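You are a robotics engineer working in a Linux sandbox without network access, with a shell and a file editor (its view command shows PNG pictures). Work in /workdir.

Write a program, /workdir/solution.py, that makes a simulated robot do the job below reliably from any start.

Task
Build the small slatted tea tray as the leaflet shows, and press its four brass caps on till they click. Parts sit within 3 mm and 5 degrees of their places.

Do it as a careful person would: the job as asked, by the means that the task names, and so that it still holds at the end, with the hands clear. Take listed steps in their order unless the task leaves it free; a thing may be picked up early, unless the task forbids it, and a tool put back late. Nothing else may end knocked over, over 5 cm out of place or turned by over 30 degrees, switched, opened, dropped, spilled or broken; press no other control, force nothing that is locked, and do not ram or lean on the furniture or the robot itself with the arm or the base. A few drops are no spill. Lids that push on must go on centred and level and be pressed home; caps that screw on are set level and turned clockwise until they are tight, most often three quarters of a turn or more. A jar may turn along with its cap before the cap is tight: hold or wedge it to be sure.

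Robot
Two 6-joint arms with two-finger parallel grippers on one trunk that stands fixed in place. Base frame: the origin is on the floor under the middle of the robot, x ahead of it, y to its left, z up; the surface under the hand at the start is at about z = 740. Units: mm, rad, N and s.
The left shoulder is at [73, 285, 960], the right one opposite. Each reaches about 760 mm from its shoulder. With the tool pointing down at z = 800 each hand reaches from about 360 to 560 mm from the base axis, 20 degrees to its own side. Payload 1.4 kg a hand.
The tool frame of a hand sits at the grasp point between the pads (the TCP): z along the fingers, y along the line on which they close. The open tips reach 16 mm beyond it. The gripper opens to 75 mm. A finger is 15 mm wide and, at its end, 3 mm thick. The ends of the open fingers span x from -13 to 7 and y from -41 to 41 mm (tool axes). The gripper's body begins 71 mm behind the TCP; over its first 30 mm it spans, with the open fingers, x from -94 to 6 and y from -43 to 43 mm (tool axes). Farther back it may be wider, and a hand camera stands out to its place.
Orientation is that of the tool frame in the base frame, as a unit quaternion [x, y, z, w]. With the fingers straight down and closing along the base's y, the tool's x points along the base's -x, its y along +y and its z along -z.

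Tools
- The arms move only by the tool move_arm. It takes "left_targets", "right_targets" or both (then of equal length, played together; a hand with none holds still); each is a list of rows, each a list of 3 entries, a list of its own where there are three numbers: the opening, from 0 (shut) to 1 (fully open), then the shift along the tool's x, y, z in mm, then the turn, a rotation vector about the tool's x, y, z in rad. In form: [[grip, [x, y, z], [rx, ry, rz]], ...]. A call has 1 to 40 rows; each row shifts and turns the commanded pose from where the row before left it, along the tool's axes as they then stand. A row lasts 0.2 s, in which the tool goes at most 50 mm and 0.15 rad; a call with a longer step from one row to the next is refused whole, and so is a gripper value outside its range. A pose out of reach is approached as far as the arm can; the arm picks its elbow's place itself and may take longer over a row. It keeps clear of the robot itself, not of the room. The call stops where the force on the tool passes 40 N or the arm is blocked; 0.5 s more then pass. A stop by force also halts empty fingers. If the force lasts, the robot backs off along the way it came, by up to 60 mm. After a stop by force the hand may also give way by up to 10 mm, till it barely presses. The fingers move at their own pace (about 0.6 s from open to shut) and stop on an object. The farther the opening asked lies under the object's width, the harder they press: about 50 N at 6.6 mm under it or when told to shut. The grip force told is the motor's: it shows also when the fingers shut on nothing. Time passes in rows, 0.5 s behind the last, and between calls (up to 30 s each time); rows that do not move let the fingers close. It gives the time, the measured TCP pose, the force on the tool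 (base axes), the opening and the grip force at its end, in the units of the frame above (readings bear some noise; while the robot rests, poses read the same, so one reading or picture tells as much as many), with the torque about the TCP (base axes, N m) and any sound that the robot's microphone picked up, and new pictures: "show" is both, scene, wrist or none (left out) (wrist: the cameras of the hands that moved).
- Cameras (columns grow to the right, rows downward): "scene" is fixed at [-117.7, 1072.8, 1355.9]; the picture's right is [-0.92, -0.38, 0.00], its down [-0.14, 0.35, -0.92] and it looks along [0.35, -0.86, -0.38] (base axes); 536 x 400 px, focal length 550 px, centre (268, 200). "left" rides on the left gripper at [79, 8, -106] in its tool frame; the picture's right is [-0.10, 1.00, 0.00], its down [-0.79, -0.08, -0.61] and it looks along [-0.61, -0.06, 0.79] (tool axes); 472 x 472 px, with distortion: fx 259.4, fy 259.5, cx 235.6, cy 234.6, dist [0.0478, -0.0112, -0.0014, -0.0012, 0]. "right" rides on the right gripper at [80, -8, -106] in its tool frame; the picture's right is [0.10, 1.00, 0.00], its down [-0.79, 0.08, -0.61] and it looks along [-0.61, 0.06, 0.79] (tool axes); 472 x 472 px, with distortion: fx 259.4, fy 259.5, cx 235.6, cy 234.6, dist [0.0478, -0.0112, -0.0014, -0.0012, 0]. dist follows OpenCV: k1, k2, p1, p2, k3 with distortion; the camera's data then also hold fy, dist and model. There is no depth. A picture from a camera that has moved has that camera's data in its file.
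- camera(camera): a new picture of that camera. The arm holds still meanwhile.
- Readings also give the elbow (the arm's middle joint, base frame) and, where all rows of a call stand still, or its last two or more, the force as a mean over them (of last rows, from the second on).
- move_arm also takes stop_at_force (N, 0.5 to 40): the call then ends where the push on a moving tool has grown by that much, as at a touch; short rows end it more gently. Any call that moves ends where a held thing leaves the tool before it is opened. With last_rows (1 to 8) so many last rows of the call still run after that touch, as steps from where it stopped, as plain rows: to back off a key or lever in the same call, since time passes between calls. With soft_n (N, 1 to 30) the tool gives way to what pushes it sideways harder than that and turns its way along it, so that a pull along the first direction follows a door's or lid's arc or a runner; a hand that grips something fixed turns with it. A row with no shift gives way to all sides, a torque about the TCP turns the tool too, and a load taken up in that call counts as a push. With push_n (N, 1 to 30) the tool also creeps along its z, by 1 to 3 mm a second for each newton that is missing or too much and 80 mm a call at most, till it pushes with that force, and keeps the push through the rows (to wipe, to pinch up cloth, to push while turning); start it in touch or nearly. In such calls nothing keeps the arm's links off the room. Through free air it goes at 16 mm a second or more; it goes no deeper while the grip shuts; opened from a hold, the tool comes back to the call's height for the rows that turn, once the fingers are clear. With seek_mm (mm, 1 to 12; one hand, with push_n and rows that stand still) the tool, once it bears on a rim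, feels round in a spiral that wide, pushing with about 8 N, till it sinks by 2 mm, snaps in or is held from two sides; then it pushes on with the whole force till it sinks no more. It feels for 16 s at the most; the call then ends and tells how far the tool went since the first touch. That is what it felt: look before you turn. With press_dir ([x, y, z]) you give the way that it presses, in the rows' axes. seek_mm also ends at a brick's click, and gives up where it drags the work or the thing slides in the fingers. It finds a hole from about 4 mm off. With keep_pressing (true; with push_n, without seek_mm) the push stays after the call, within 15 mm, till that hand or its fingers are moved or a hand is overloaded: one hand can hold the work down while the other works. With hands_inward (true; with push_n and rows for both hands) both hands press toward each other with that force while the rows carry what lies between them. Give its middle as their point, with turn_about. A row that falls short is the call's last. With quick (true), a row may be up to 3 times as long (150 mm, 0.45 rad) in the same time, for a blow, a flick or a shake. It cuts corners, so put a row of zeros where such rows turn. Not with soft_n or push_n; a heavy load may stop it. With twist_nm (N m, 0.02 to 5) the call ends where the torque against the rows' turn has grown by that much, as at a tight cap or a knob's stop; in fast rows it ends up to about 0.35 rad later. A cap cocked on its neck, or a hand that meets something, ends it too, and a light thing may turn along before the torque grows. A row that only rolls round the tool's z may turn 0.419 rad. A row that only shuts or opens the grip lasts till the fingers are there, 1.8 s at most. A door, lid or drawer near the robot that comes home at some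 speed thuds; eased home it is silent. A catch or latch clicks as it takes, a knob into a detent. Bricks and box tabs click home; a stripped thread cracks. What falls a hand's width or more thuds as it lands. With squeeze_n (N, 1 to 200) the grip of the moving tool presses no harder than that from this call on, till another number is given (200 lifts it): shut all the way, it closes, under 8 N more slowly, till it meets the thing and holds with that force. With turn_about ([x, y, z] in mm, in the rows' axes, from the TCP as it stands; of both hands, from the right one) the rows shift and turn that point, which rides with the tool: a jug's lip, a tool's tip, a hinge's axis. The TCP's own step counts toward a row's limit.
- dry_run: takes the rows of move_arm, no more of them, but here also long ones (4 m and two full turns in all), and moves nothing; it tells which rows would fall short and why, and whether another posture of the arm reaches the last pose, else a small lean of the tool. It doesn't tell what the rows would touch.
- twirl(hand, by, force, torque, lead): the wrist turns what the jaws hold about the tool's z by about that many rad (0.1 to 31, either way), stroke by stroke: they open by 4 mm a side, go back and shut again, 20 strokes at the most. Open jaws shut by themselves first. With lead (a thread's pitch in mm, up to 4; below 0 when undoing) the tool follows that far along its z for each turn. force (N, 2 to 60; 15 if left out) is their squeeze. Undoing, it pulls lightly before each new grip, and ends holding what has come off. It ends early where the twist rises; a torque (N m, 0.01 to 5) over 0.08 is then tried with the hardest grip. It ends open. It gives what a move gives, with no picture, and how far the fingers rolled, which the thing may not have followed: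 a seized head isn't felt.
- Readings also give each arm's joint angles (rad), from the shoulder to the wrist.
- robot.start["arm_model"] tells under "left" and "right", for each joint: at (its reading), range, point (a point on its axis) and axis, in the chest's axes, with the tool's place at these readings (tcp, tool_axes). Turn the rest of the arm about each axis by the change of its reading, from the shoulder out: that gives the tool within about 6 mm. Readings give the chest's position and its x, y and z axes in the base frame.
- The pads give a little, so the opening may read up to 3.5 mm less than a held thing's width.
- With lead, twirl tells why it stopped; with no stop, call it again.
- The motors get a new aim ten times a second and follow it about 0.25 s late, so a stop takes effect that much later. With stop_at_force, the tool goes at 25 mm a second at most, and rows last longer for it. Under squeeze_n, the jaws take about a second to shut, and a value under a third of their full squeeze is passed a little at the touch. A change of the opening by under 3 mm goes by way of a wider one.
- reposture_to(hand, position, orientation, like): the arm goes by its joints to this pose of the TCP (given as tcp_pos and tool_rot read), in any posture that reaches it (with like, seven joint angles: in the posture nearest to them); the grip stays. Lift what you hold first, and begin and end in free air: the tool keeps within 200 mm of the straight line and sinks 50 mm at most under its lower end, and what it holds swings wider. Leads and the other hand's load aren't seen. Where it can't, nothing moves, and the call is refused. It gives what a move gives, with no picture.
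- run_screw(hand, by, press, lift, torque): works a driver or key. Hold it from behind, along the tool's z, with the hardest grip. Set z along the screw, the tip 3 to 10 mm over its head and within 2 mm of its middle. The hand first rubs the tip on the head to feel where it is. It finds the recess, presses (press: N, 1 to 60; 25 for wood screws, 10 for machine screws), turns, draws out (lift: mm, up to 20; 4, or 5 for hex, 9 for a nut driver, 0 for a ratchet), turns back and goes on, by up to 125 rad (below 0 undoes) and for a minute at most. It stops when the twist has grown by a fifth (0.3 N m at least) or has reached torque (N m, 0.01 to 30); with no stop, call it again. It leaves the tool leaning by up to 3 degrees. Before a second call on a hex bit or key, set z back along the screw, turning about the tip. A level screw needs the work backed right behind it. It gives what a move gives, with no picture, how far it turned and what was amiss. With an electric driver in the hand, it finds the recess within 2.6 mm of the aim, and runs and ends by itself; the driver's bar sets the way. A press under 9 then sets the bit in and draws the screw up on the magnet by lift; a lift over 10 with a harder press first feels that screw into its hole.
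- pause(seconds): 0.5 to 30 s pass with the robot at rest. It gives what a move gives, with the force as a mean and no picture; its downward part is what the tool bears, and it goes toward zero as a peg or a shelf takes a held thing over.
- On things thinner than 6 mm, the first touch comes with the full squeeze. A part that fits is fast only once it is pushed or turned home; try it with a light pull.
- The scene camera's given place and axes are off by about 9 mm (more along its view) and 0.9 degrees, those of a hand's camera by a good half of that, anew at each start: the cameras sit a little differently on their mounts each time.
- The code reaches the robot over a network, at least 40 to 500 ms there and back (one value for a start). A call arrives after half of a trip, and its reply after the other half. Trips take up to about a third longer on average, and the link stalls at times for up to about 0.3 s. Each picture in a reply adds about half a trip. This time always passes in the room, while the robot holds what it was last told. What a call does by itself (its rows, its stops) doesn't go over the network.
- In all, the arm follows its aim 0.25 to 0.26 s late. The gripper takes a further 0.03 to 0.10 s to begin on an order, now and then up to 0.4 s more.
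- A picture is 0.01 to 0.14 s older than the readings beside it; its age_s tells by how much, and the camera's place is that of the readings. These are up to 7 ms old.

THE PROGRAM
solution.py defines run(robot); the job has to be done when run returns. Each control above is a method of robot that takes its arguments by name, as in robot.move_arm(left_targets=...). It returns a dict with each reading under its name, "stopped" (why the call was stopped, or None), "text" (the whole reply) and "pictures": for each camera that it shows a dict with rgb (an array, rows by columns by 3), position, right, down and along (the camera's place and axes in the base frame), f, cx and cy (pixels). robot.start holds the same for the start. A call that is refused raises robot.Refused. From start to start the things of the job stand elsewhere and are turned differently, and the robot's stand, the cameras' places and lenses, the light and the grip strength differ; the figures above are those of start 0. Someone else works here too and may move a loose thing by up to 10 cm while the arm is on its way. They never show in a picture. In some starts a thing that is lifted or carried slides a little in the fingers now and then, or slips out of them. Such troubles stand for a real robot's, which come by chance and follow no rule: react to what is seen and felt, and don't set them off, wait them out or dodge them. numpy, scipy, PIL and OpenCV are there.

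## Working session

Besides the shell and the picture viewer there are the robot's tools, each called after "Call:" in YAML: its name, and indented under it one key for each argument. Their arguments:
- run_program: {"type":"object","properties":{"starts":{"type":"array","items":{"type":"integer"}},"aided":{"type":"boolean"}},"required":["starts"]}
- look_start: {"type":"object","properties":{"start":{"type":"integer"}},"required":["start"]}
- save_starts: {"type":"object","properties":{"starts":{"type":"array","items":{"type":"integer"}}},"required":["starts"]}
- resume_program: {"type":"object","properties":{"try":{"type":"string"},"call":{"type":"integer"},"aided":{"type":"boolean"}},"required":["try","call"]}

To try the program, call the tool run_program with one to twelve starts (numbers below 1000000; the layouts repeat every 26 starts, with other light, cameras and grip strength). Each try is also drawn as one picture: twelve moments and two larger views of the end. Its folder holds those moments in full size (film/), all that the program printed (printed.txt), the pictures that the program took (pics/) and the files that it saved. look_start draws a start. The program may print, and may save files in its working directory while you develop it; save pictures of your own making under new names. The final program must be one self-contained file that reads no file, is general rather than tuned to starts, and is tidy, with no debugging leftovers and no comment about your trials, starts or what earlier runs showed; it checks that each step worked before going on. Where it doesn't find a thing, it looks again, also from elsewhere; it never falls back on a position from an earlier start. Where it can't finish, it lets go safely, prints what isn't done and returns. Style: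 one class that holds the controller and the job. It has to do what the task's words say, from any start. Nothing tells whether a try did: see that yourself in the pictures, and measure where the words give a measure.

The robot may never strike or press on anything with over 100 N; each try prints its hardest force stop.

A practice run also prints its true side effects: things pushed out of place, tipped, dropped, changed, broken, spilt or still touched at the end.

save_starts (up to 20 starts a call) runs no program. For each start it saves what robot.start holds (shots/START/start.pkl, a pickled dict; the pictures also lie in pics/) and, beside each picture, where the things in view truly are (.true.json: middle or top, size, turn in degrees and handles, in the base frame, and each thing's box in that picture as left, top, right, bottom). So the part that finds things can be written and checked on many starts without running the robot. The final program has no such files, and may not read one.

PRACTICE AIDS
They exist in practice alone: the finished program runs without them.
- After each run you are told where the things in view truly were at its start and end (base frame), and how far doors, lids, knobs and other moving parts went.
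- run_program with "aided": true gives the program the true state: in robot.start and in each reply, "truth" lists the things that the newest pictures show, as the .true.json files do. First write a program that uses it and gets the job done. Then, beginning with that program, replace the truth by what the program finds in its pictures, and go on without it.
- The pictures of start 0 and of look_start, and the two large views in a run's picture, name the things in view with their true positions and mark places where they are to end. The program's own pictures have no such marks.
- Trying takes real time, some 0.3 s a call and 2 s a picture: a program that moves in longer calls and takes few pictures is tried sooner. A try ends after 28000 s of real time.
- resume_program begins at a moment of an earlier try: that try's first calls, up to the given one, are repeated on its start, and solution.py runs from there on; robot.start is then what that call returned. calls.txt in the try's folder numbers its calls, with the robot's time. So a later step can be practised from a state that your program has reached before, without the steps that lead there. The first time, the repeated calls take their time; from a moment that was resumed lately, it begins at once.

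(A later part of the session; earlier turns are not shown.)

```bash
cd /workdir; cat vis0.py fit0.py mont.py; ls runs; ls shots/0 shots/0/pics; cat shots/0/pics/*scene*.true.json | head -80
```

```text
import numpy as np, cv2
from kin import *
def proj(p,P):
    P=np.asarray(P,float);x=P[...,0]/P[...,2];y=P[...,1]/P[...,2]
    k1,k2,p1,p2,k3=p.get('dist',np.zeros(5));r=x*x+y*y;g=1+r*(k1+r*(k2+r*k3))
    return np.stack([p['f']*(x*g+2*p1*x*y+p2*(r+2*x*x))+p['cx'],p.get('fy',p['f'])*(y*g+p1*(r+2*y*y)+2*p2*x*y)+p['cy']],-1)
def rect(a,b,z,c=(0,0)):
    q=[(c[0]+a,c[1]+b,z),(c[0]-a,c[1]+b,z),(c[0]-a,c[1]-b,z),(c[0]+a,c[1]-b,z)]
    return [(q[i],q[(i+1)%4]) for i in range(4)]
def draw(p,T,segs,S=2,im=None,col=(0,255,0)):
    if im is None: im=cv2.resize(p['rgb'][...,::-1],None,fx=S,fy=S,interpolation=cv2.INTER_CUBIC)
    for a,b in segs:
        P=ap(T,np.linspace(a,b,12));
        if (P[:,2]<20).any(): continue
        u=(proj(p,P)+.5)*S-.5
        cv2.polylines(im,[(u*16).astype(np.int32)],False,col,1,cv2.LINE_AA,4)
    return im
import numpy as np, cv2
from vis0 import *
def prep(p):
    if 'img' not in p:
        p['img']=p['rgb'].astype(np.float32)
    return p['img']
def edges(p,u,n,reach,step=0.5,along=(-1.5,0,1.5)):
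    img=prep(p);s=np.arange(-reach-1,reach+1.01,step);t=np.stack([-n[:,1],n[:,0]],1)
    prof=0
    for a in along:
        g=(u[:,None]+a*t[:,None]+s[None,:,None]*n[:,None]).astype(np.float32)
        prof=prof+cv2.remap(img,g[...,0],g[...,1],cv2.INTER_CUBIC,borderMode=cv2.BORDER_REPLICATE)
    prof/=len(along)
    d=prof[:,2:]-prof[:,:-2]
    return s[1:-1],np.linalg.norm(d,axis=2),prof
def pick(s,m,sig):
    pk=(m[:,1:-1]>=m[:,2:])&(m[:,1:-1]>m[:,:-2])
    sc=np.where(pk,m[:,1:-1]*np.exp(-.5*(s[1:-1]/sig)**2),0)
    k=sc.argmax(1)+1;i=np.arange(len(m))
    a,b,c=m[i,k-1],m[i,k],m[i,k+1]
    off=s[k]+(s[1]-s[0])*np.clip(.5*(a-c)/np.minimum(a-2*b+c,-1e-6),-1,1)
    return off,np.where(sc.max(1)>0,b,0)
def samples(segs,ns):
    P=[];D=[]
    for (a,b),n in zip(segs,ns):
        a=np.array(a,float);b=np.array(b,float);t=(np.arange(n)+.5)/n
        L=np.linalg.norm(b-a); m=min(2,L*.2)/L; t=m+t*(1-2*m)
        P.append(a+t[:,None]*(b-a));D.append(np.tile((b-a)/L,(n,1)))
    return np.vstack(P),np.vstack(D)
def normals(p,T,P,D):
    u=proj(p,ap(T,P));t=proj(p,ap(T,P+D*.1))-u;t/=np.linalg.norm(t,axis=1)[:,None]
    return u,np.stack([t[:,1],-t[:,0]],1)
def rectify(p,T,o,ex,ey,w,h,s=6,grid=5,gain=1):
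    gx,gy=np.meshgrid((np.arange(int(w*s))+.5)/s,(np.arange(int(h*s))+.5)/s)
    P=np.array(o,float)+gx[...,None]*np.array(ex)+gy[...,None]*np.array(ey)
    u=proj(p,ap(T,P)).astype(np.float32)
    im=cv2.remap(p['rgb'][...,::-1].copy(),u[...,0],u[...,1],cv2.INTER_CUBIC)
    im=(255*np.clip(im/255.,0,1)**(1/gain)).astype(np.uint8)
    if grid:
        for x in np.arange(0,w,grid):
            for y in np.arange(0,h,grid): cv2.circle(im,(int(x*s),int(y*s)),1,(0,255,0),-1)
    return im
import sys,cv2,numpy as np
def mont(ims,cols,scale=1,out='v/a.png',labels=None):
    ims=[cv2.resize(i,None,fx=scale,fy=scale,interpolation=cv2.INTER_CUBIC if scale>1 else cv2.INTER_AREA) if scale!=1 else i.copy() for i in ims]
    H=max(i.shape[0] for i in ims);W=max(i.shape[1] for i in ims)
    ims=[cv2.copyMakeBorder(i,0,H-i.shape[0],0,W-i.shape[1],cv2.BORDER_CONSTANT) for i in ims]
    if labels:
        for i,l in zip(ims,labels): cv2.putText(i,str(l),(3,14),0,0.45,(0,0,0),3); cv2.putText(i,str(l),(3,14),0,0.45,(0,255,255),1)
    while len(ims)%cols: ims.append(np.zeros_like(ims[0]))
    cv2.imwrite(out,np.vstack([np.hstack(ims[r*cols:(r+1)*cols]) for r in range(len(ims)//cols)]))
if __name__=='__main__':
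    cols=int(sys.argv[1]);sc=float(sys.argv[2])
    mont([cv2.imread(f) for f in sys.argv[3:]],cols,sc,labels=[f.split('/')[-1][:-4] for f in sys.argv[3:]])
003_start1
005_start0
006_start2
006_start7
006_start8
007_start2
007_start7
007_start8
008_start2
008_start8
shots/0:
pics
start.pkl

shots/0/pics:
000_left.json
000_left.png
000_left.true.json
000_right.json
000_right.png
000_right.true.json
000_scene.json
000_scene.png
000_scene.true.json
{"time_s": 0.0, "things": [{"name": "tea tray frame", "centre": [441.0, -103.0, 773.0], "size": [228.0, 152.0, 66.0], "yaw": -84.0, "tilt": 0, "foot_top_z": [740.0, 806.0], "box": [185, 190, 270, 252]}, {"name": "small drip pan", "centre": [562.0, -403.0, 759.0], "size": [197.0, 125.0, 23.0], "yaw": 12.0, "tilt": 0, "foot_top_z": [748.0, 771.0], "box": [203, 173, 269, 192]}, {"name": "tray slat", "centre": [265.0, 170.0, 755.0], "size": [198.0, 14.0, 14.0], "yaw": -90.0, "tilt": 0, "foot_top_z": [748.0, 762.0], "box": [230, 264, 273, 319]}, {"name": "tray slat", "centre": [308.0, 170.0, 755.0], "size": [198.0, 14.0, 14.0], "yaw": -90.0, "tilt": 0, "foot_top_z": [748.0, 762.0], "box": [209, 261, 255, 314]}, {"name": "tray slat", "centre": [307.0, -70.0, 747.0], "size": [198.0, 14.0, 14.0], "yaw": 83.0, "tilt": 0, "foot_top_z": [740.0, 754.0], "box": [252, 223, 295, 261]}, {"name": "tray slat", "centre": [234.0, -84.0, 747.0], "size": [198.0, 14.0, 14.0], "yaw": 88.0, "tilt": 0, "foot_top_z": [740.0, 754.0], "box": [288, 237, 307, 264]}, {"name": "tray slat", "centre": [437.0, 170.0, 755.0], "size": [198.0, 14.0, 14.0], "yaw": -90.0, "tilt": 0, "foot_top_z": [748.0, 762.0], "box": [151, 252, 203, 302]}, {"name": "tray slat", "centre": [480.0, 170.0, 755.0], "size": [198.0, 14.0, 14.0], "yaw": -90.0, "tilt": 0, "foot_top_z": [748.0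, 762.0], "box": [133, 249, 187, 298]}, {"name": "notched bearer", "centre": [521.0, 43.0, 749.0], "size": [139.0, 10.0, 18.0], "yaw": -177.0, "tilt": 0, "foot_top_z": [740.0, 758.0], "box": [148, 239, 202, 253]}, {"name": "end rail", "centre": [383.0, -360.0, 754.0], "size": [152.0, 24.0, 12.0], "yaw": -90.0, "tilt": 0, "foot_top_z": [748.0, 760.0], "box": [272, 184, 296, 206]}, {"name": "notched bearer", "centre": [360.0, 249.0, 757.0], "size": [139.0, 10.0, 18.0], "yaw": 105.0, "tilt": 0, "foot_top_z": [748.0, 766.0], "box": [182, 278, 203, 324]}, {"name": "end rail", "centre": [312.0, -261.0, 754.0], "size": [152.0, 24.0, 12.0], "yaw": -89.0, "tilt": 0, "foot_top_z": [748.0, 760.0], "box": [284, 198, 306, 223]}, {"name": "brass cap", "centre": [237.0, -506.0, 747.0], "size": [16.0, 16.0, 14.0], "yaw": 118.0, "tilt": 0, "foot_top_z": [740.0, 754.0]}, {"name": "brass cap", "centre": [245.0, -228.0, 747.0], "size": [16.0, 16.0, 14.0], "yaw": 47.0, "tilt": 0, "foot_top_z": [740.0, 754.0]}, {"name": "brass cap", "centre": [252.0, -285.0, 755.0], "size": [16.0, 16.0, 14.0], "yaw": -160.0, "tilt": 0, "foot_top_z": [748.0, 762.0]}, {"name": "brass cap", "centre": [225.0, -425.0, 747.0], "size": [16.0, 16.0, 14.0], "yaw": -180.0, "tilt": 0, "foot_top_z": [740.0, 754.0]}]}
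```

View /workdir/start0/pics/000_scene.png

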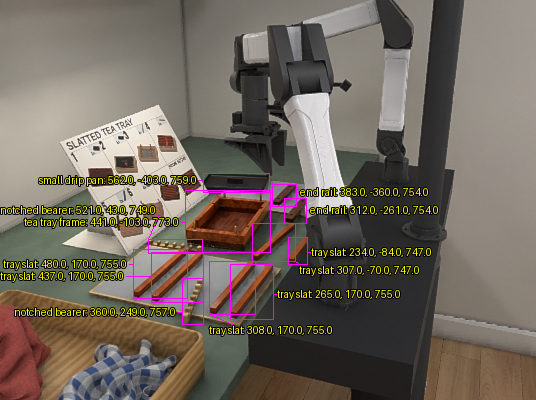

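```bash
cd /workdir; python3 mont.py 3 1 runs/005_start0/pics/01[1,5]*.png runs/005_start0/pics/02[4,5,7,9]*.png; ls runs/005_start0/pics; cat plotlay.py; cat exp2.py
```

```text
000_left.json
000_left.png
000_right.json
000_right.png
000_scene.json
000_scene.png
001_left.json
001_left.png
002_right.json
002_right.png
003_right.json
003_right.png
005_right.json
005_right.png
006_right.json
006_right.png
007_right.json
007_right.png
008_right.json
008_right.png
011_right.json
011_right.png
012_right.json
012_right.png
013_right.json
013_right.png
015_right.json
015_right.png
016_right.json
016_right.png
017_right.json
017_right.png
018_right.json
018_right.png
020_right.json
020_right.png
021_right.json
021_right.png
022_right.json
022_right.png
024_right.json
024_right.png
025_right.json
025_right.png
027_right.json
027_right.png
029_left.json
029_left.png
031_left.json
031_left.png
031_scene.json
031_scene.png
import json,pickle,cv2,numpy as np
tiles=[]
for i in range(26):
    th={}
    for c in ['scene','left','right']:
        for t in json.load(open(f'shots/{i}/pics/000_{c}.true.json'))['things']:
            th[(t['name'],tuple(t['centre']))]=t
    s=pickle.load(open(f'shots/{i}/start.pkl','rb'))
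    im=np.full((300,400,3),255,np.uint8)
    def P(x,y): return (int(200-y*0.3),int(290-x*0.3))
    for (n,c),t in th.items():
        a=np.radians(t['yaw']);R=np.array([[np.cos(a),-np.sin(a)],[np.sin(a),np.cos(a)]])
        pts=[P(*(np.array(c[:2])+R@np.array([sx*t['size'][0]/2,sy*t['size'][1]/2]))) for sx,sy in[(1,1),(1,-1),(-1,-1),(-1,1)]]
        col={'brass cap':(0,160,200),'end rail':(0,0,120),'notched bearer':(0,160,0),'tray slat':(0,100,255),'small drip pan':(0,0,0),'tea tray frame':(255,0,0)}.get(n,(150,150,150))
        cv2.polylines(im,[np.array(pts)],True,col,1,cv2.LINE_AA)
        if t['tilt']: cv2.putText(im,str(t['tilt']),P(*c[:2]),0,0.4,(255,0,255),1)
    for y in(300,-300):
        cv2.circle(im,P(60,y),3,(0,0,0),-1); cv2.circle(im,P(60,y),int(500*.3),(200,200,200),1); cv2.circle(im,P(60,y),int(600*.3),(200,200,200),1)
    cv2.putText(im,str(i),(5,20),0,0.7,(0,0,0),2)
    tiles.append(im)
    f=[t for t in th.values() if t['name']=='tea tray frame'][0]
    print(i,len(th),f['centre'],f['yaw'],s['left_tcp_pos'],s['right_tcp_pos'],s['pictures']['scene']['position'],s['pictures']['scene']['f'],s['pictures']['left']['f'],s['pictures']['left']['dist'],s['chest position'],sorted(set(n for n,c in th)-{'brass cap','end rail','notched bearer','tray slat','small drip pan','tea tray frame'}))
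while len(tiles)%5: tiles.append(np.full((300,400,3),255,np.uint8))
cv2.imwrite('v/a.png',np.vstack([np.hstack(tiles[r*5:r*5+5]) for r in range(len(tiles)//5)]))
def job(d,robot):
    rng=np.random.default_rng(1)
    F=np.array(robot.start['truth'][0]['centre']);assert 'frame' in robot.start['truth'][0]['name']
    park={'left':down([300,330,980],0),'right':down([300,-330,980],0)}
    d.go('left',park['left']);d.go('right',park['right'])
    h='right';A=d.arm[h]
    T=down([420,-50,880],0,15);d.go(h,T);q0,e=A.ik(T,d.q[h])
    seq=list(np.arange(0,.04,.002))+list(np.arange(.04,-.04,-.002))+list(np.arange(-.04,.0401,.002))
    for x in seq: d.path(h,[A.fk(q0+x)],'ramp')
    for k in range(5): d.path(h,[d.cmd[h]]*5,'hold')
    for x in [0,.03,0,-.03,0,.02,0,-.02,0,.015,0,-.015,0,.01,0,-.01,0]: d.path(h,[A.fk(q0+x)],'step')
    for k in range(6):
        d.path(h,[A.fk(q0+rng.normal(size=6)*.03)],'away')
        d.path(h,[A.fk(q0+a*(-1)**i*np.array([1,1,1,-1,1,1])) for i,a in enumerate(np.linspace(.03,0,16))] if k<3 else [A.fk(q0+a*(-1)**i*np.array([1,1,1,-1,1,1])) for i,a in enumerate(np.linspace(.024,0,12)) for _ in (0,1)],'dither')
    for h in('right','left'):
        A=d.arm[h];n=0;sg=1 if h=='right' else -1
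        for g in (0,.2,.5,1):
            d.grip[h]=g;d.go(h,down([F[0]-40,F[1]-sg*180,900],0),'fingers',show='wrist')
        d.grip[h]=0
        while n<30:
            yaw=sg*40+rng.uniform(-95,95);lean=rng.uniform(-10,30)
            T=down([0,0,0],yaw,lean,rng.uniform(-10,10));T[:3,3]=F+[0,0,rng.uniform(80,170)]+T[:3,0]*[1,1,0]*rng.uniform(-20,40)+np.r_[rng.uniform(-40,40,2),0]
            q,e=A.ik(T,np.array([.5,.6,1.2,1.2,1.57,0]))
            if e>.1 or (q<A.rng[:,0]+.1).any() or (q>A.rng[:,1]-.1).any() or q[2]<.5: continue
            n+=1
            qa,_=A.ik(d.cmd[h],readq(d.log[-1],h));m=int(np.ceil(max(np.abs(q-qa).max()/.07,1)))
            Ts=[A.fk(qa+(q-qa)*k/m) for k in range(1,m+1)]
            for k,t in enumerate(Ts[:-1]): t[2,3]=max(t[2,3],855)
            for k in range(0,m,40): d.path(h,Ts[k:k+40],'cal' if k+40>=m else '',**({'show':'wrist'} if k+40>=m else {}))
            if n%10==0:
                for s_ in(1,-1,1):
                    d.path(h,[A.fk(q+s_*.03),A.fk(q+s_*.03),A.fk(q)],'back',show='wrist')
        d.go(h,down(d.cmd[h][:3,3]+[-40,-sg*40,40],sg*30));d.go(h,park[h])
```

View /workdir/v/a.png

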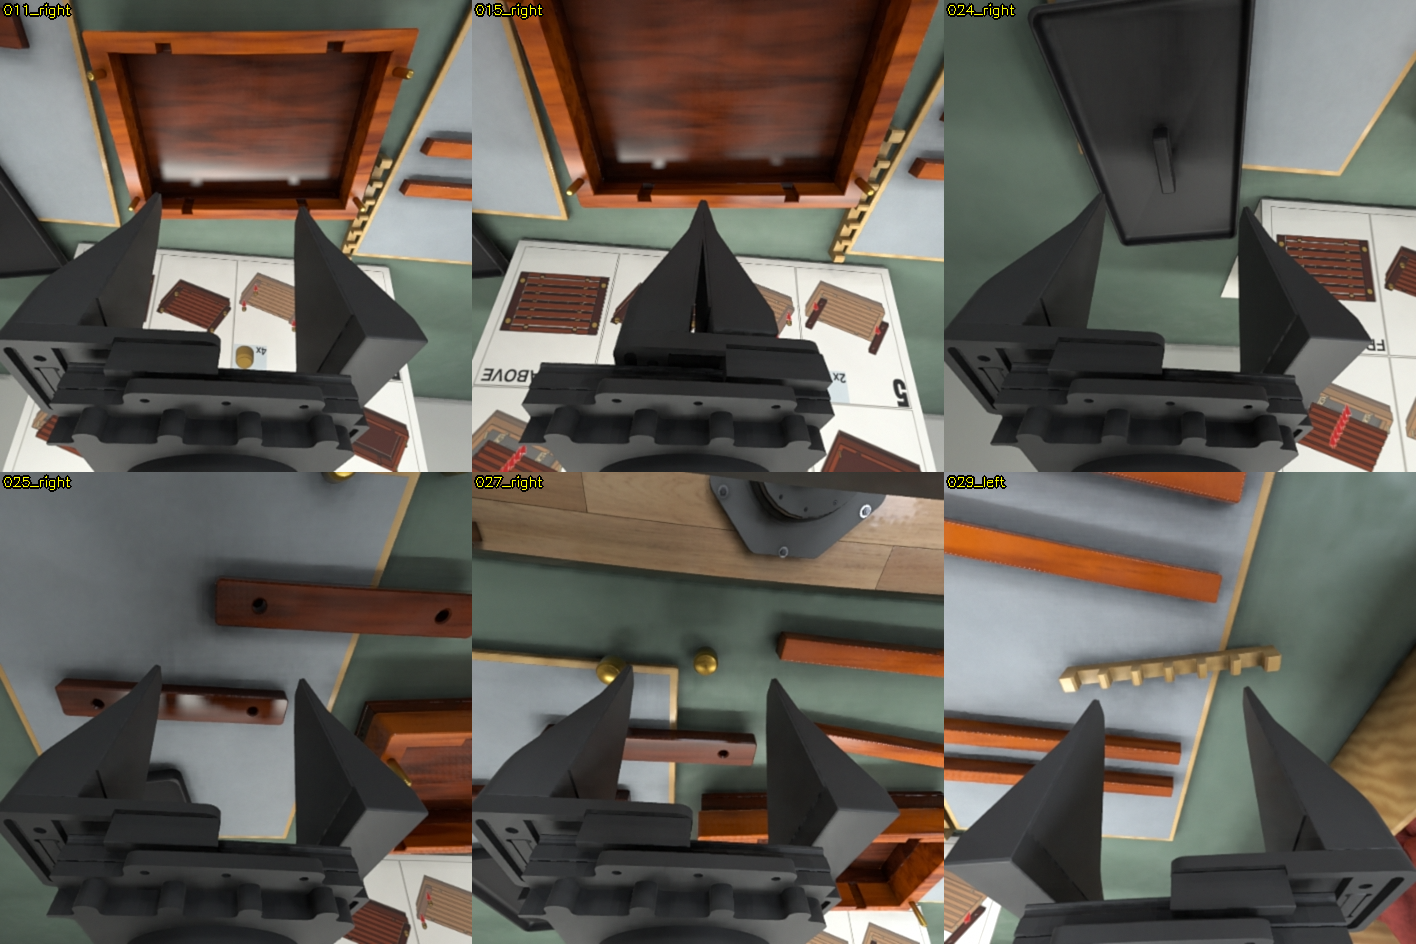

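```bash
cd /workdir; cat > lay.py <<'E'
import json,numpy as np
def layout(i):
    th={}
    for c in ['scene','left','right']:
        for t in json.load(open(f'shots/{i}/pics/000_{c}.true.json'))['things']:
            th[(t['name'],tuple(t['centre']))]=t
    return list(th.values())
if __name__=='__main__':
  for i in range(26):
    L=layout(i);f=[t for t in L if 'frame' in t['name']][0]
    def rr(t):
        c=np.array(t['centre'][:2]);o=[]
        for y in(300,-300):
            d=c-[60,y];o.append((round(np.hypot(*d)),round((t['yaw']-np.degrees(np.arctan2(d[1],d[0]))+90)%180-90)))
        return o
    s=''
    for t in L:
        r=min(rr(t))
        if t is not f and (r[0]>520 or r[0]<200): s+=f" {t['name'].split()[-1]}{[int(v) for v in t['centre']]}{r}"+(f"t{t['tilt']}" if t['tilt'] else '')
    print(i,len(L),[int(v) for v in f['centre'][:2]],int(f['yaw']),rr(f),s)
E
python3 lay.py; python3 plotlay.py >/dev/null; python3 -c "
import cv2;i=cv2.imread('v/a.png');cv2.imwrite('v/lay.png',i)"
```

```text
0 16 [441, -103] -84 [(555, -37), (429, 69)]  bearer[521, 43, 749](528, 32) cap[245, -228, 747](199, 26) cap[252, -285, 755](193, 16)
1 16 [581, 5] -104 [(599, -74), (604, 46)]  pan[616, -299, 759](556, 87) slat[580, 270, 755](521, -87) bearer[623, 270, 757](564, -87) bearer[796, 323, 749](736, -39)
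2 16 [455, 8] -82 [(491, -46), (501, 60)]  bearer[626, 304, 754](566, 29)t4 cap[258, -284, 755](199, 87)
3 16 [492, -131] -94 [(610, -49), (464, 65)]  bearer[573, 120, 757](544, -71) bearer[719, 136, 749](679, 47)
4 16 [557, -50] -14 [(608, 21), (556, -41)]  pan[667, -369, 759](611, 25) slat[580, 220, 755](526, -81) bearer[623, 220, 757](569, -82) bearer[659, 297, 757](599, 79)
5 16 [392, 1] 176 [(447, 38), (448, -46)]  slat[215, 220, 755](174, -63) rail[227, -370, 754](181, 22)
6 16 [406, -33] 24 [(480, 68), (437, -14)]  slat[228, 292, 747](168, -86) bearer[617, 223, 754](562, 28)t5
7 16 [425, 9] -94 [(467, -55), (478, 46)]  slat[166, 300, 747](106, -90)t180 bearer[634, 281, 749](574, -24)
8 16 [401, 5] 125 [(451, -14), (457, 83)]  bearer[579, 45, 749](578, -60) bearer[630, 354, 757](573, 86)
9 16 [439, -36] 81 [(506, -57), (462, 46)]  pan[590, -310, 759](530, -89) slat[580, 220, 755](526, -81) bearer[623, 220, 757](569, -82) bearer[716, 276, 754](656, -45)t6 cap[624, -85, 747](604, -70) cap[576, -142, 747](540, 57)
10 16 [439, -38] -97 [(508, -55), (461, 48)]  rail[229, -275, 746](171, 75) bearer[689, 211, 749](635, 2) cap[571, -48, 747](570, -89)
11 16 [496, -135] -91 [(616, -46), (466, 68)]  bearer[573, 120, 757](544, -71) bearer[743, 103, 749](711, 20)
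12 16 [371, -82] 160 [(493, 31), (380, -55)]  slat[209, 249, 755](157, -68) cap[212, -190, 747](188, -18)
13 16 [436, 48] 4 [(453, 38), (512, -39)]  bearer[599, 53, 749](593, -85) bearer[588, 382, 757](534, -70)
14 16 [563, 35] 8 [(569, 36), (604, -26)]  pan[582, -291, 759](522, -1) slat[580, 270, 755](521, -87) bearer[623, 270, 757](564, -87) bearer[710, 300, 754](650, 42)t6 cap[599, -109, 747](572, -88)
15 16 [586, -85] -95 [(652, -59), (568, 63)]  pan[593, -435, 759](550, 89) slat[580, 170, 755](536, -76) bearer[623, 170, 757](578, -77) bearer[716, 256, 755](657, -5)t5
16 16 [561, 12] 169 [(578, 19), (590, -43)]  pan[654, -357, 759](597, -67) slat[587, 270, 755](528, -87) slat[630, 270, 755](571, -87) bearer[673, 270, 757](614, -87) bearer[710, 317, 757](650, -86)
17 16 [597, 15] -91 [(608, -63), (623, 59)]  pan[640, -260, 759](581, 86) slat[630, 270, 755](571, -87) bearer[721, 138, 755](681, -68)t5 bearer[786, 277, 753](726, -29)t4 cap[732, -95, 747](703, -9)
18 16 [547, -38] 90 [(593, -55), (553, 62)]  bearer[582, 224, 757](528, 89) bearer[665, 255, 754](607, -55)t7
19 16 [467, -10] -92 [(512, -55), (500, 53)]  slat[614, 333, 747](555, 89)
20 16 [508, 49] -104 [(514, -75), (568, 38)]  slat[734, 388, 747](680, -74)
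21 16 [452, -84] 173 [(549, 37), (448, -36)]  bearer[590, 158, 757](549, -80) bearer[717, 242, 749](660, -71) cap[524, -548, 747](526, 52)
22 16 [490, 5] -90 [(521, -56), (527, 55)]  slat[585, 255, 755](527, -87) slat[625, 169, 755](580, -74) bearer[685, 340, 753](626, 25)t4
23 16 [533, -29] -92 [(576, -57), (545, 58)]  pan[611, -283, 759](551, 88) slat[580, 220, 755](526, -81) bearer[623, 220, 757](569, -82) bearer[651, -43, 749](644, 67)
24 16 [498, -39] -86 [(554, -48), (510, 63)]  bearer[634, 315, 757](574, 80) cap[629, -292, 747](569, -88)
25 16 [424, -149] -91 [(578, -40), (394, 66)]  slat[558, 148, 755](521, -76) bearer[683, 141, 749](643, -40)
```

View /workdir/v/lay.png

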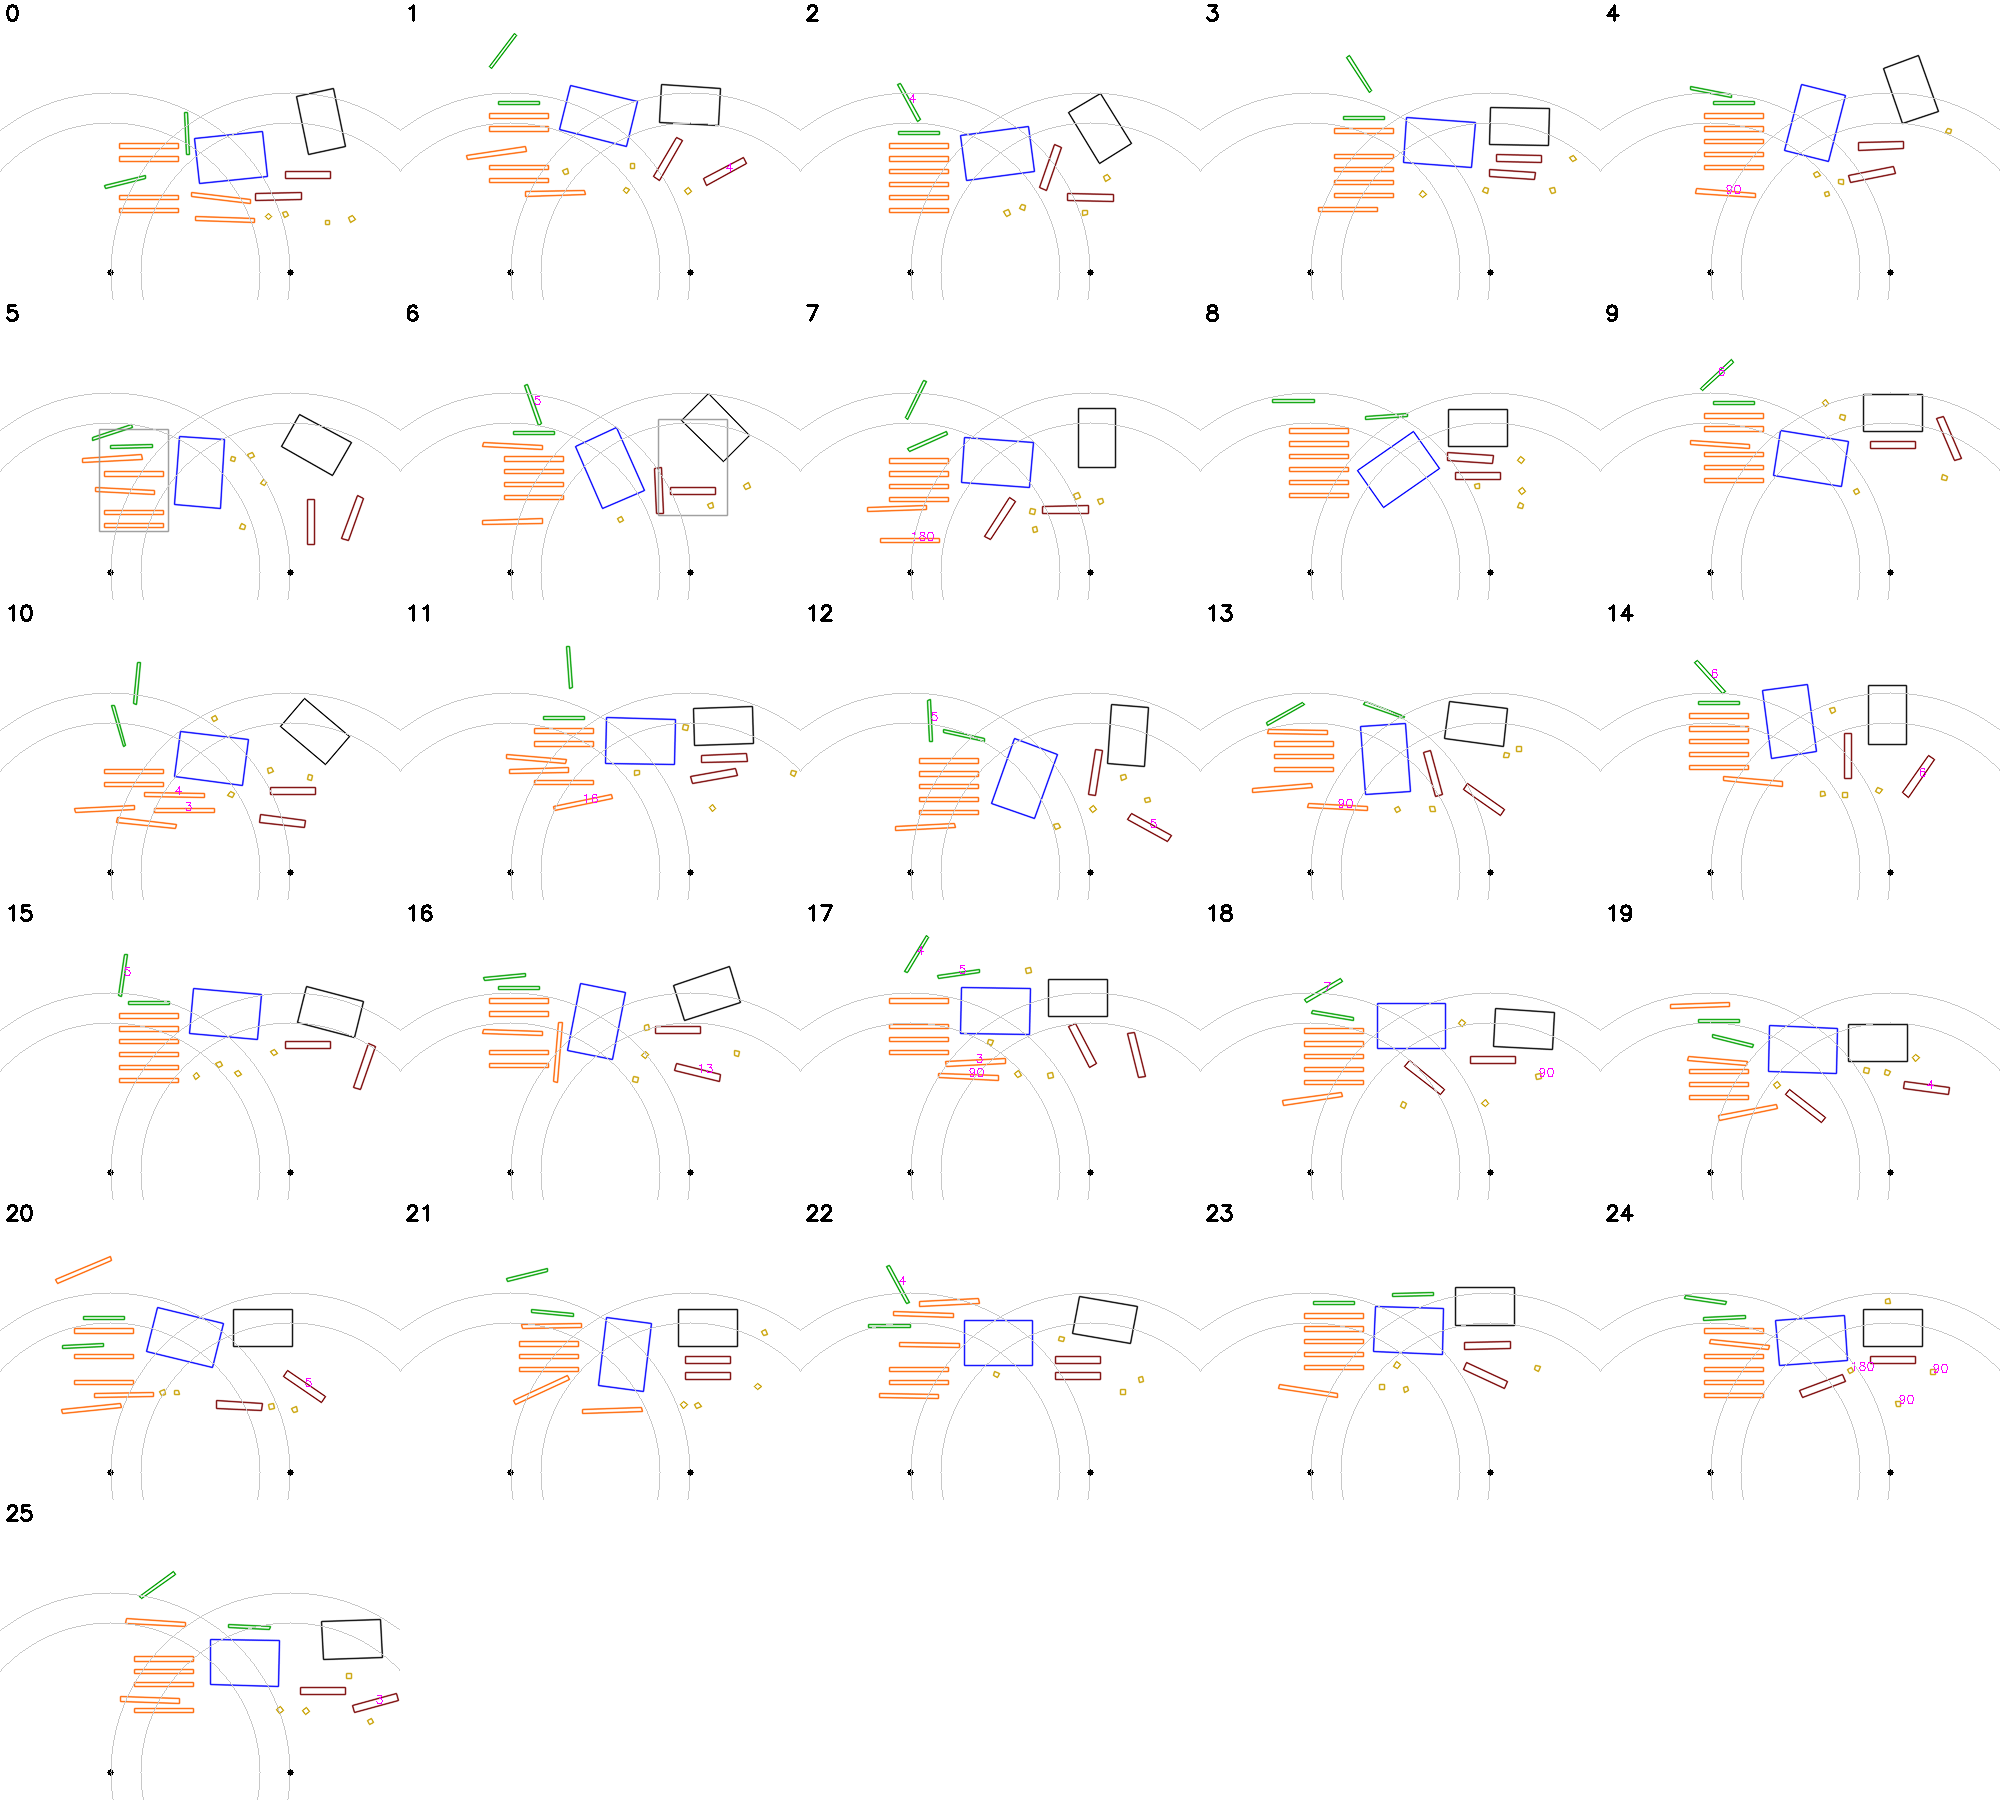

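```bash
mkdir -p /workdir/src && cd /workdir && cat > src/a_geom.py <<'E'
"""Builds the slatted tea tray: pan, bearers, slats, end rails and caps go into or onto the frame."""
from types import SimpleNamespace as Record

import cv2
import numpy as np

# ---------------------------------------------------------------- rigid motions (mm, rad)

X, Y, Z = np.eye(3)
DOWN = np.diag([-1.0, 1.0, -1.0])


def rotation(vector):
    return cv2.Rodrigues(np.asarray(vector, float))[0]


def quaternion_matrix(quaternion):
    x, y, z, w = np.asarray(quaternion) / np.linalg.norm(quaternion)
    cross = np.array([[0, -z, y], [z, 0, -x], [-y, x, 0]])
    return np.eye(3) + 2 * w * cross + 2 * cross @ cross


def rotation_vector(matrix):
    sine = np.array([matrix[2, 1] - matrix[1, 2], matrix[0, 2] - matrix[2, 0], matrix[1, 0] - matrix[0, 1]]) / 2
    size, cosine = np.linalg.norm(sine), (np.trace(matrix) - 1) / 2
    if size < 1e-4:
        return sine if cosine > 0 else cv2.Rodrigues(np.ascontiguousarray(matrix))[0].ravel()
    return sine * np.arctan2(size, cosine) / size


def pose(position=(0, 0, 0), matrix=None):
    result = np.eye(4)
    result[:3, 3] = position
    if matrix is not None:
        result[:3, :3] = matrix
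    return result


def flat_pose(x, y, z, yaw=0.0):
    return pose((x, y, z), rotation(Z * yaw))


def inverse(motion):
    return pose(-motion[:3, :3].T @ motion[:3, 3], motion[:3, :3].T)


def from_step(step):
    return pose(step[:3], rotation(step[3:]))


def to_step(motion):
    return np.r_[motion[:3, 3], rotation_vector(motion[:3, :3])]


def apply(motion, points):
    return np.asarray(points) @ motion[:3, :3].T + motion[:3, 3]


def raised(motion, height):
    return pose(Z * height) @ motion


def heading(motion):
    return np.arctan2(motion[1, 0], motion[0, 0])


def unit(vectors):
    return vectors / np.maximum(np.linalg.norm(vectors, axis=-1, keepdims=True), 1e-9)


def tool_attitude(yaw, lean=0.0, side=0.0):
    """Fingers down with the camera behind them as seen along yaw; then leant forward and sideways."""
    return rotation(Z * yaw) @ DOWN @ rotation(X * side) @ rotation(-Y * lean)


# ---------------------------------------------------------------- the arm

# Joints, counted alike on both arms: turret, shoulder, elbow, pitch, swing, roll.
SHOULDER_OUT, UPPER_ARM, WRIST_LINK = 20.0, 264.0, 73.9
FOREARM, FOREARM_BEND = np.hypot(245.0, 60.0), np.arctan2(245.0, 60.0) - np.pi / 2
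WRIST_TO_TCP = np.array([44.0, 0.0, 166.3])
JOINT_LOW = np.array([-1.9, -1.5, 0.36, -1.53, -1.53, -2.06])
JOINT_HIGH = np.array([1.9, 2.06, 3.05, 1.53, 1.53, 2.06])


def arm_points(root, joints):
    """Elbow, pitch joint and wrist, and the tool's attitude."""
    turret, shoulder, elbow, pitch, swing, roll = joints
    out = np.array([np.cos(turret), np.sin(turret), 0.0])
    fore, hand = shoulder + elbow + FOREARM_BEND, shoulder + elbow + pitch
    first = root + out * (SHOULDER_OUT + UPPER_ARM * np.sin(shoulder)) + Z * UPPER_ARM * np.cos(shoulder)
    second = first + FOREARM * (out * np.sin(fore) + Z * np.cos(fore))
    third = second + WRIST_LINK * (out * np.sin(hand) + Z * np.cos(hand))
    attitude = (rotation(Z * turret) @ rotation(Y * (hand - np.pi)) @ rotation(X * swing)
                @ rotation(Z * roll) @ DOWN)
    return first, second, third, attitude


def forward(root, joints):
    *_, wrist, attitude = arm_points(root, joints)
    return pose(wrist + attitude @ WRIST_TO_TCP, attitude)


def solve(root, tools):
    """Joint angles for one tool pose or a stack of them; an elbow under 0.24 marks a pose out of reach."""
    attitude = tools[..., :3, :3]
    wrist = tools[..., :3, 3] - attitude @ WRIST_TO_TCP - root
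    turret = np.arctan2(wrist[..., 1], wrist[..., 0])
    c, s = np.cos(turret)[..., None], np.sin(turret)[..., None]
    turned = attitude @ DOWN
    first, third = c * turned[..., 0, :] + s * turned[..., 1, :], turned[..., 2, :]
    second = c * turned[..., 1, :] - s * turned[..., 0, :]
    hand = np.arctan2(first[..., 2], third[..., 2]) + np.pi
    swing = -np.arcsin(np.clip(second[..., 2], -1, 1))
    roll = np.arctan2(second[..., 0], second[..., 1])
    out = np.hypot(wrist[..., 0], wrist[..., 1]) - SHOULDER_OUT - WRIST_LINK * np.sin(hand)
    up = wrist[..., 2] - WRIST_LINK * np.cos(hand)
    cosine = (out ** 2 + up ** 2 - UPPER_ARM ** 2 - FOREARM ** 2) / (2 * UPPER_ARM * FOREARM)
    bend = np.arccos(np.clip(cosine, -1, 1)) - np.maximum(cosine - 1, 0)
    shoulder = np.arctan2(out, up) - np.arctan2(FOREARM * np.sin(bend), UPPER_ARM + FOREARM * np.cos(bend))
    elbow = bend - FOREARM_BEND
    return np.stack([turret, shoulder, elbow, hand - shoulder - elbow, swing, roll], -1)


def joint_room(joints):
    """How far the joint nearest to a limit still is from it."""
    return np.minimum(joints - JOINT_LOW, JOINT_HIGH - joints).min(-1)
E
cat > t1.py <<'E'
exec(open('src/a_geom.py').read())
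import pickle
st,log=pickle.load(open('runs/007_start2/log.pkl','rb'))
for h,sg in(('right',-1),('left',1)):
    root=np.array([60,sg*300,960.]);E=[]
    for r in log:
        if r['h']!=h: continue
        T=pose(r[h+'_tcp_pos'],quaternion_matrix(r[h+'_tool_rot']));q=solve(root,T)
        assert np.abs(forward(root,q)-T).max()<1e-6
        j=np.array(r[h+'_joint angles'])[[0,1,3,4,5,6]]
        j=j*[-sg,1,1,1,sg,sg]-[0,0,0,0,sg*np.pi/2,0]
        E.append(np.r_[(q-j)*1e3,arm_points(root,q)[0]-r[h+'_elbow']])
    print(h,np.mean(E,0).round(1),np.std(E,0).round(1))
print(st['arm_model']['left'])
for i in range(0,26,5):
    s=pickle.load(open(f'shots/{i}/start.pkl','rb'));print(s['chest position'],s['arm_model']['left']['point'][:2],s['arm_model']['right']['point'][0])
E
python3 t1.py
```

```text
right [-0.   0.   0.4 -0.4 -0.1 -0.  -0.1  0.   0.3] [0.7 1.1 1.8 1.6 1.  1.1 1.7 1.6 1.3]
left [ 0.1 -0.1  0.7 -0.8 -0.1  0.   0.1 -0.   0.1] [0.7 1.9 3.4 2.4 1.2 1.1 1.1 1.5 1.4]
{'at': [0.71087, 0.17802, 0.0, 1.50168, 1.45054, 1.5591, 0.70511], 'range': [[-2.58309, 3.01942], [-1.53589, 2.05949], [0.0, 0.0], [0.03491, 3.05433], [-1.53589, 1.53589], [0.03491, 3.10669], [-2.05949, 2.05949]], 'point': [[60.0, 300.0, -40.9], [75.1, 286.9, 0.0], [75.1, 286.9, 0.0], [110.6, 256.4, 259.8], [300.1, 93.3, 292.9], [330.7, 67.0, 219.3], [300.8, 92.1, 183.6]], 'axis': [[0.0, 0.0, -1.0], [0.6525, 0.7578, 0.0], [0.0, 0.0, 0.0], [0.6525, 0.7578, 0.0], [0.6525, 0.7578, 0.0], [0.7578, -0.6524, 0.0115], [-0.001, 0.0164, 0.9999]], 'slides': [False, False, False, False, False, False, False], 'tcp': [256.9, 90.2, 52.5], 'tool_axes': [[-1.0, 0.0057, -0.0011], [0.0057, 0.9999, -0.0164], [0.001, -0.0164, -0.9999]]}
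[0.0, 0.0, 959.9] [[60.0, 300.0, -40.9], [72.7, 284.5, 0.0]] [60.0, -300.0, -40.9]
[0.0, -0.0, 959.9] [[60.0, 300.0, -40.9], [76.7, 289.0, 0.0]] [60.0, -300.0, -40.9]
[-0.2, 0.0, 959.9] [[60.0, 300.0, -40.9], [74.5, 286.2, 0.0]] [60.0, -300.0, -40.9]
[0.1, 0.0, 960.1] [[60.0, 300.0, -40.9], [77.8, 309.1, 0.0]] [60.0, -300.0, -40.9]
[-0.2, -0.0, 960.0] [[60.0, 300.0, -40.9], [76.4, 311.5, 0.0]] [60.0, -300.0, -40.9]
[-0.1, 0.1, 960.0] [[60.0, 300.0, -40.9], [71.8, 283.9, 0.0]] [60.0, -300.0, -40.9]
```

```bash
cd /workdir && cat > exp4.py <<'E'
import pickle,zlib
class Dev:
    def __init__(s,robot):
        s.r=robot;s.log=[];st=robot.start;s.h={}
        for n,sg in(('left',1),('right',-1)):
            T=pose(st[n+'_tcp_pos'],quaternion_matrix(st[n+'_tool_rot']));root=np.array([60,300*sg,960.])
            s.h[n]=Record(name=n,side=sg,root=root,aim=T,q=solve(root,T),grip=1)
    def play(s,h,qs,tag='',**kw):
        rows=[];c=h.aim
        for q in qs:
            T=forward(h.root,q);d=to_step(inverse(c)@T);n=int(max(1,np.ceil(np.linalg.norm(d[:3])/48),np.ceil(np.linalg.norm(d[3:])/.145)));c0=c
            for k in range(1,n+1):
                t=c0@from_step(d*k/n);e=to_step(inverse(c)@t);rows.append([h.grip,list(e[:3]),list(e[3:])]);c=t
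        while len(rows)>40:
            s.r.move_arm(**{h.name+'_targets':rows[:40]});rows=rows[40:]
        r=s.r.move_arm(**{h.name+'_targets':rows},**kw);h.aim=c
        h.q=solve(h.root,pose(r[h.name+'_tcp_pos'],quaternion_matrix(r[h.name+'_tool_rot'])))
        r=dict(r);r.update(h=h.name,cmd=solve(h.root,c),q=h.q,tag=tag)
        for p in r['pictures'].values(): p['png']=cv2.imencode('.png',p.pop('rgb'))[1]
        s.log.append(r)
        if r['stopped']: print(tag,r['stopped'])
        return r
    def glide(s,h,q,tag='',**kw):
        q0=solve(h.root,h.aim);pre=q-np.array([.025,.03,0,-.03,.035,.03])
        A,B=forward(h.root,q0),forward(h.root,pre)
        n=int(max(1,np.ceil(np.linalg.norm(A[:3,3]-B[:3,3])/40),np.ceil(np.linalg.norm(rotation_vector(A[:3,:3].T@B[:3,:3]))/.13)))
        qs=[]
        for k in range(1,n+1):
            w=q0+(pre-q0)*k/n;z=forward(h.root,w)[2,3]
            if z<855: w=w+np.array([0,-1,0,1,0,0])*(855-z)/400
            qs.append(np.clip(w,JOINT_LOW,JOINT_HIGH))
        return s.play(h,qs+[pre,(pre+q)/2,q,q],tag,**kw)
def run(robot):
    d=Dev(robot);rng=np.random.default_rng(0)
    F=[t for t in robot.start['truth'] if 'frame' in t['name']][0];C=np.array(F['centre'])
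    def view(h,t,r,lean,z=950,roll=0):
        t=np.radians(t)*h.side;p=h.root+r*np.array([np.cos(t),np.sin(t),0]);p[2]=z
        return np.clip(solve(h.root,pose(p,tool_attitude(t+roll,np.radians(lean)))),JOINT_LOW+.04,JOINT_HIGH-.04)
    L,R=d.h['left'],d.h['right']
    order=sorted((L,R),key=lambda h:abs(h.aim[1,3]))
    for h in order: d.glide(h,view(h,40,230,0),'park')
    for h in order:
        h.grip=0
        for t,r,lean in[(40,230,0),(0,200,0),(-45,230,0),(-42,400,10),(-3,380,8),(32,400,10),(20,540,25),(-8,540,25),(-35,540,25)]:
            d.glide(h,view(h,t,r,lean),'survey',show='wrist')
        cand=[]
        while len(cand)<150:
            b=np.arctan2(*(C-h.root)[1::-1])
            A=tool_attitude(b+rng.uniform(-1.5,1.5),rng.uniform(-.2,.5),rng.uniform(-.4,.4))
            cam=C-A@unit(np.array([-.28,0,.96]))*rng.uniform(190,330)
            T=pose(cam-A@[79,0,-106],A);q=solve(h.root,T)
            if joint_room(q)>.1 and T[2,3]>865 and T[0,3]<C[0]+40: cand.append(q)
        cand=np.array(cand);W=np.array([2,1,1,1,1,.6]);sel=[np.argmax(cand[:,5])]
        for k in range(7): sel.append(np.argmax(np.min([np.linalg.norm((cand-cand[i])*W,axis=1) for i in sel],0)))
        for i in sorted(sel,key=lambda i:cand[i,5]): d.glide(h,cand[i],'cal',show='wrist')
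        d.glide(h,view(h,0,380,5,900),'x')
        for g in(1,.45):
            h.grip=g;d.play(h,[solve(h.root,h.aim)]*4,'fingers',show='wrist')
        d.glide(h,view(h,40,230,0),'park')
    st=dict(robot.start)
    pickle.dump((st,d.log),open('log.pkl','wb'))
E
cat src/a_geom.py exp4.py > solution.py; df -h /workdir | tail -1
```

```text
/dev/vda        252G  1.8G   80G   3% /
```

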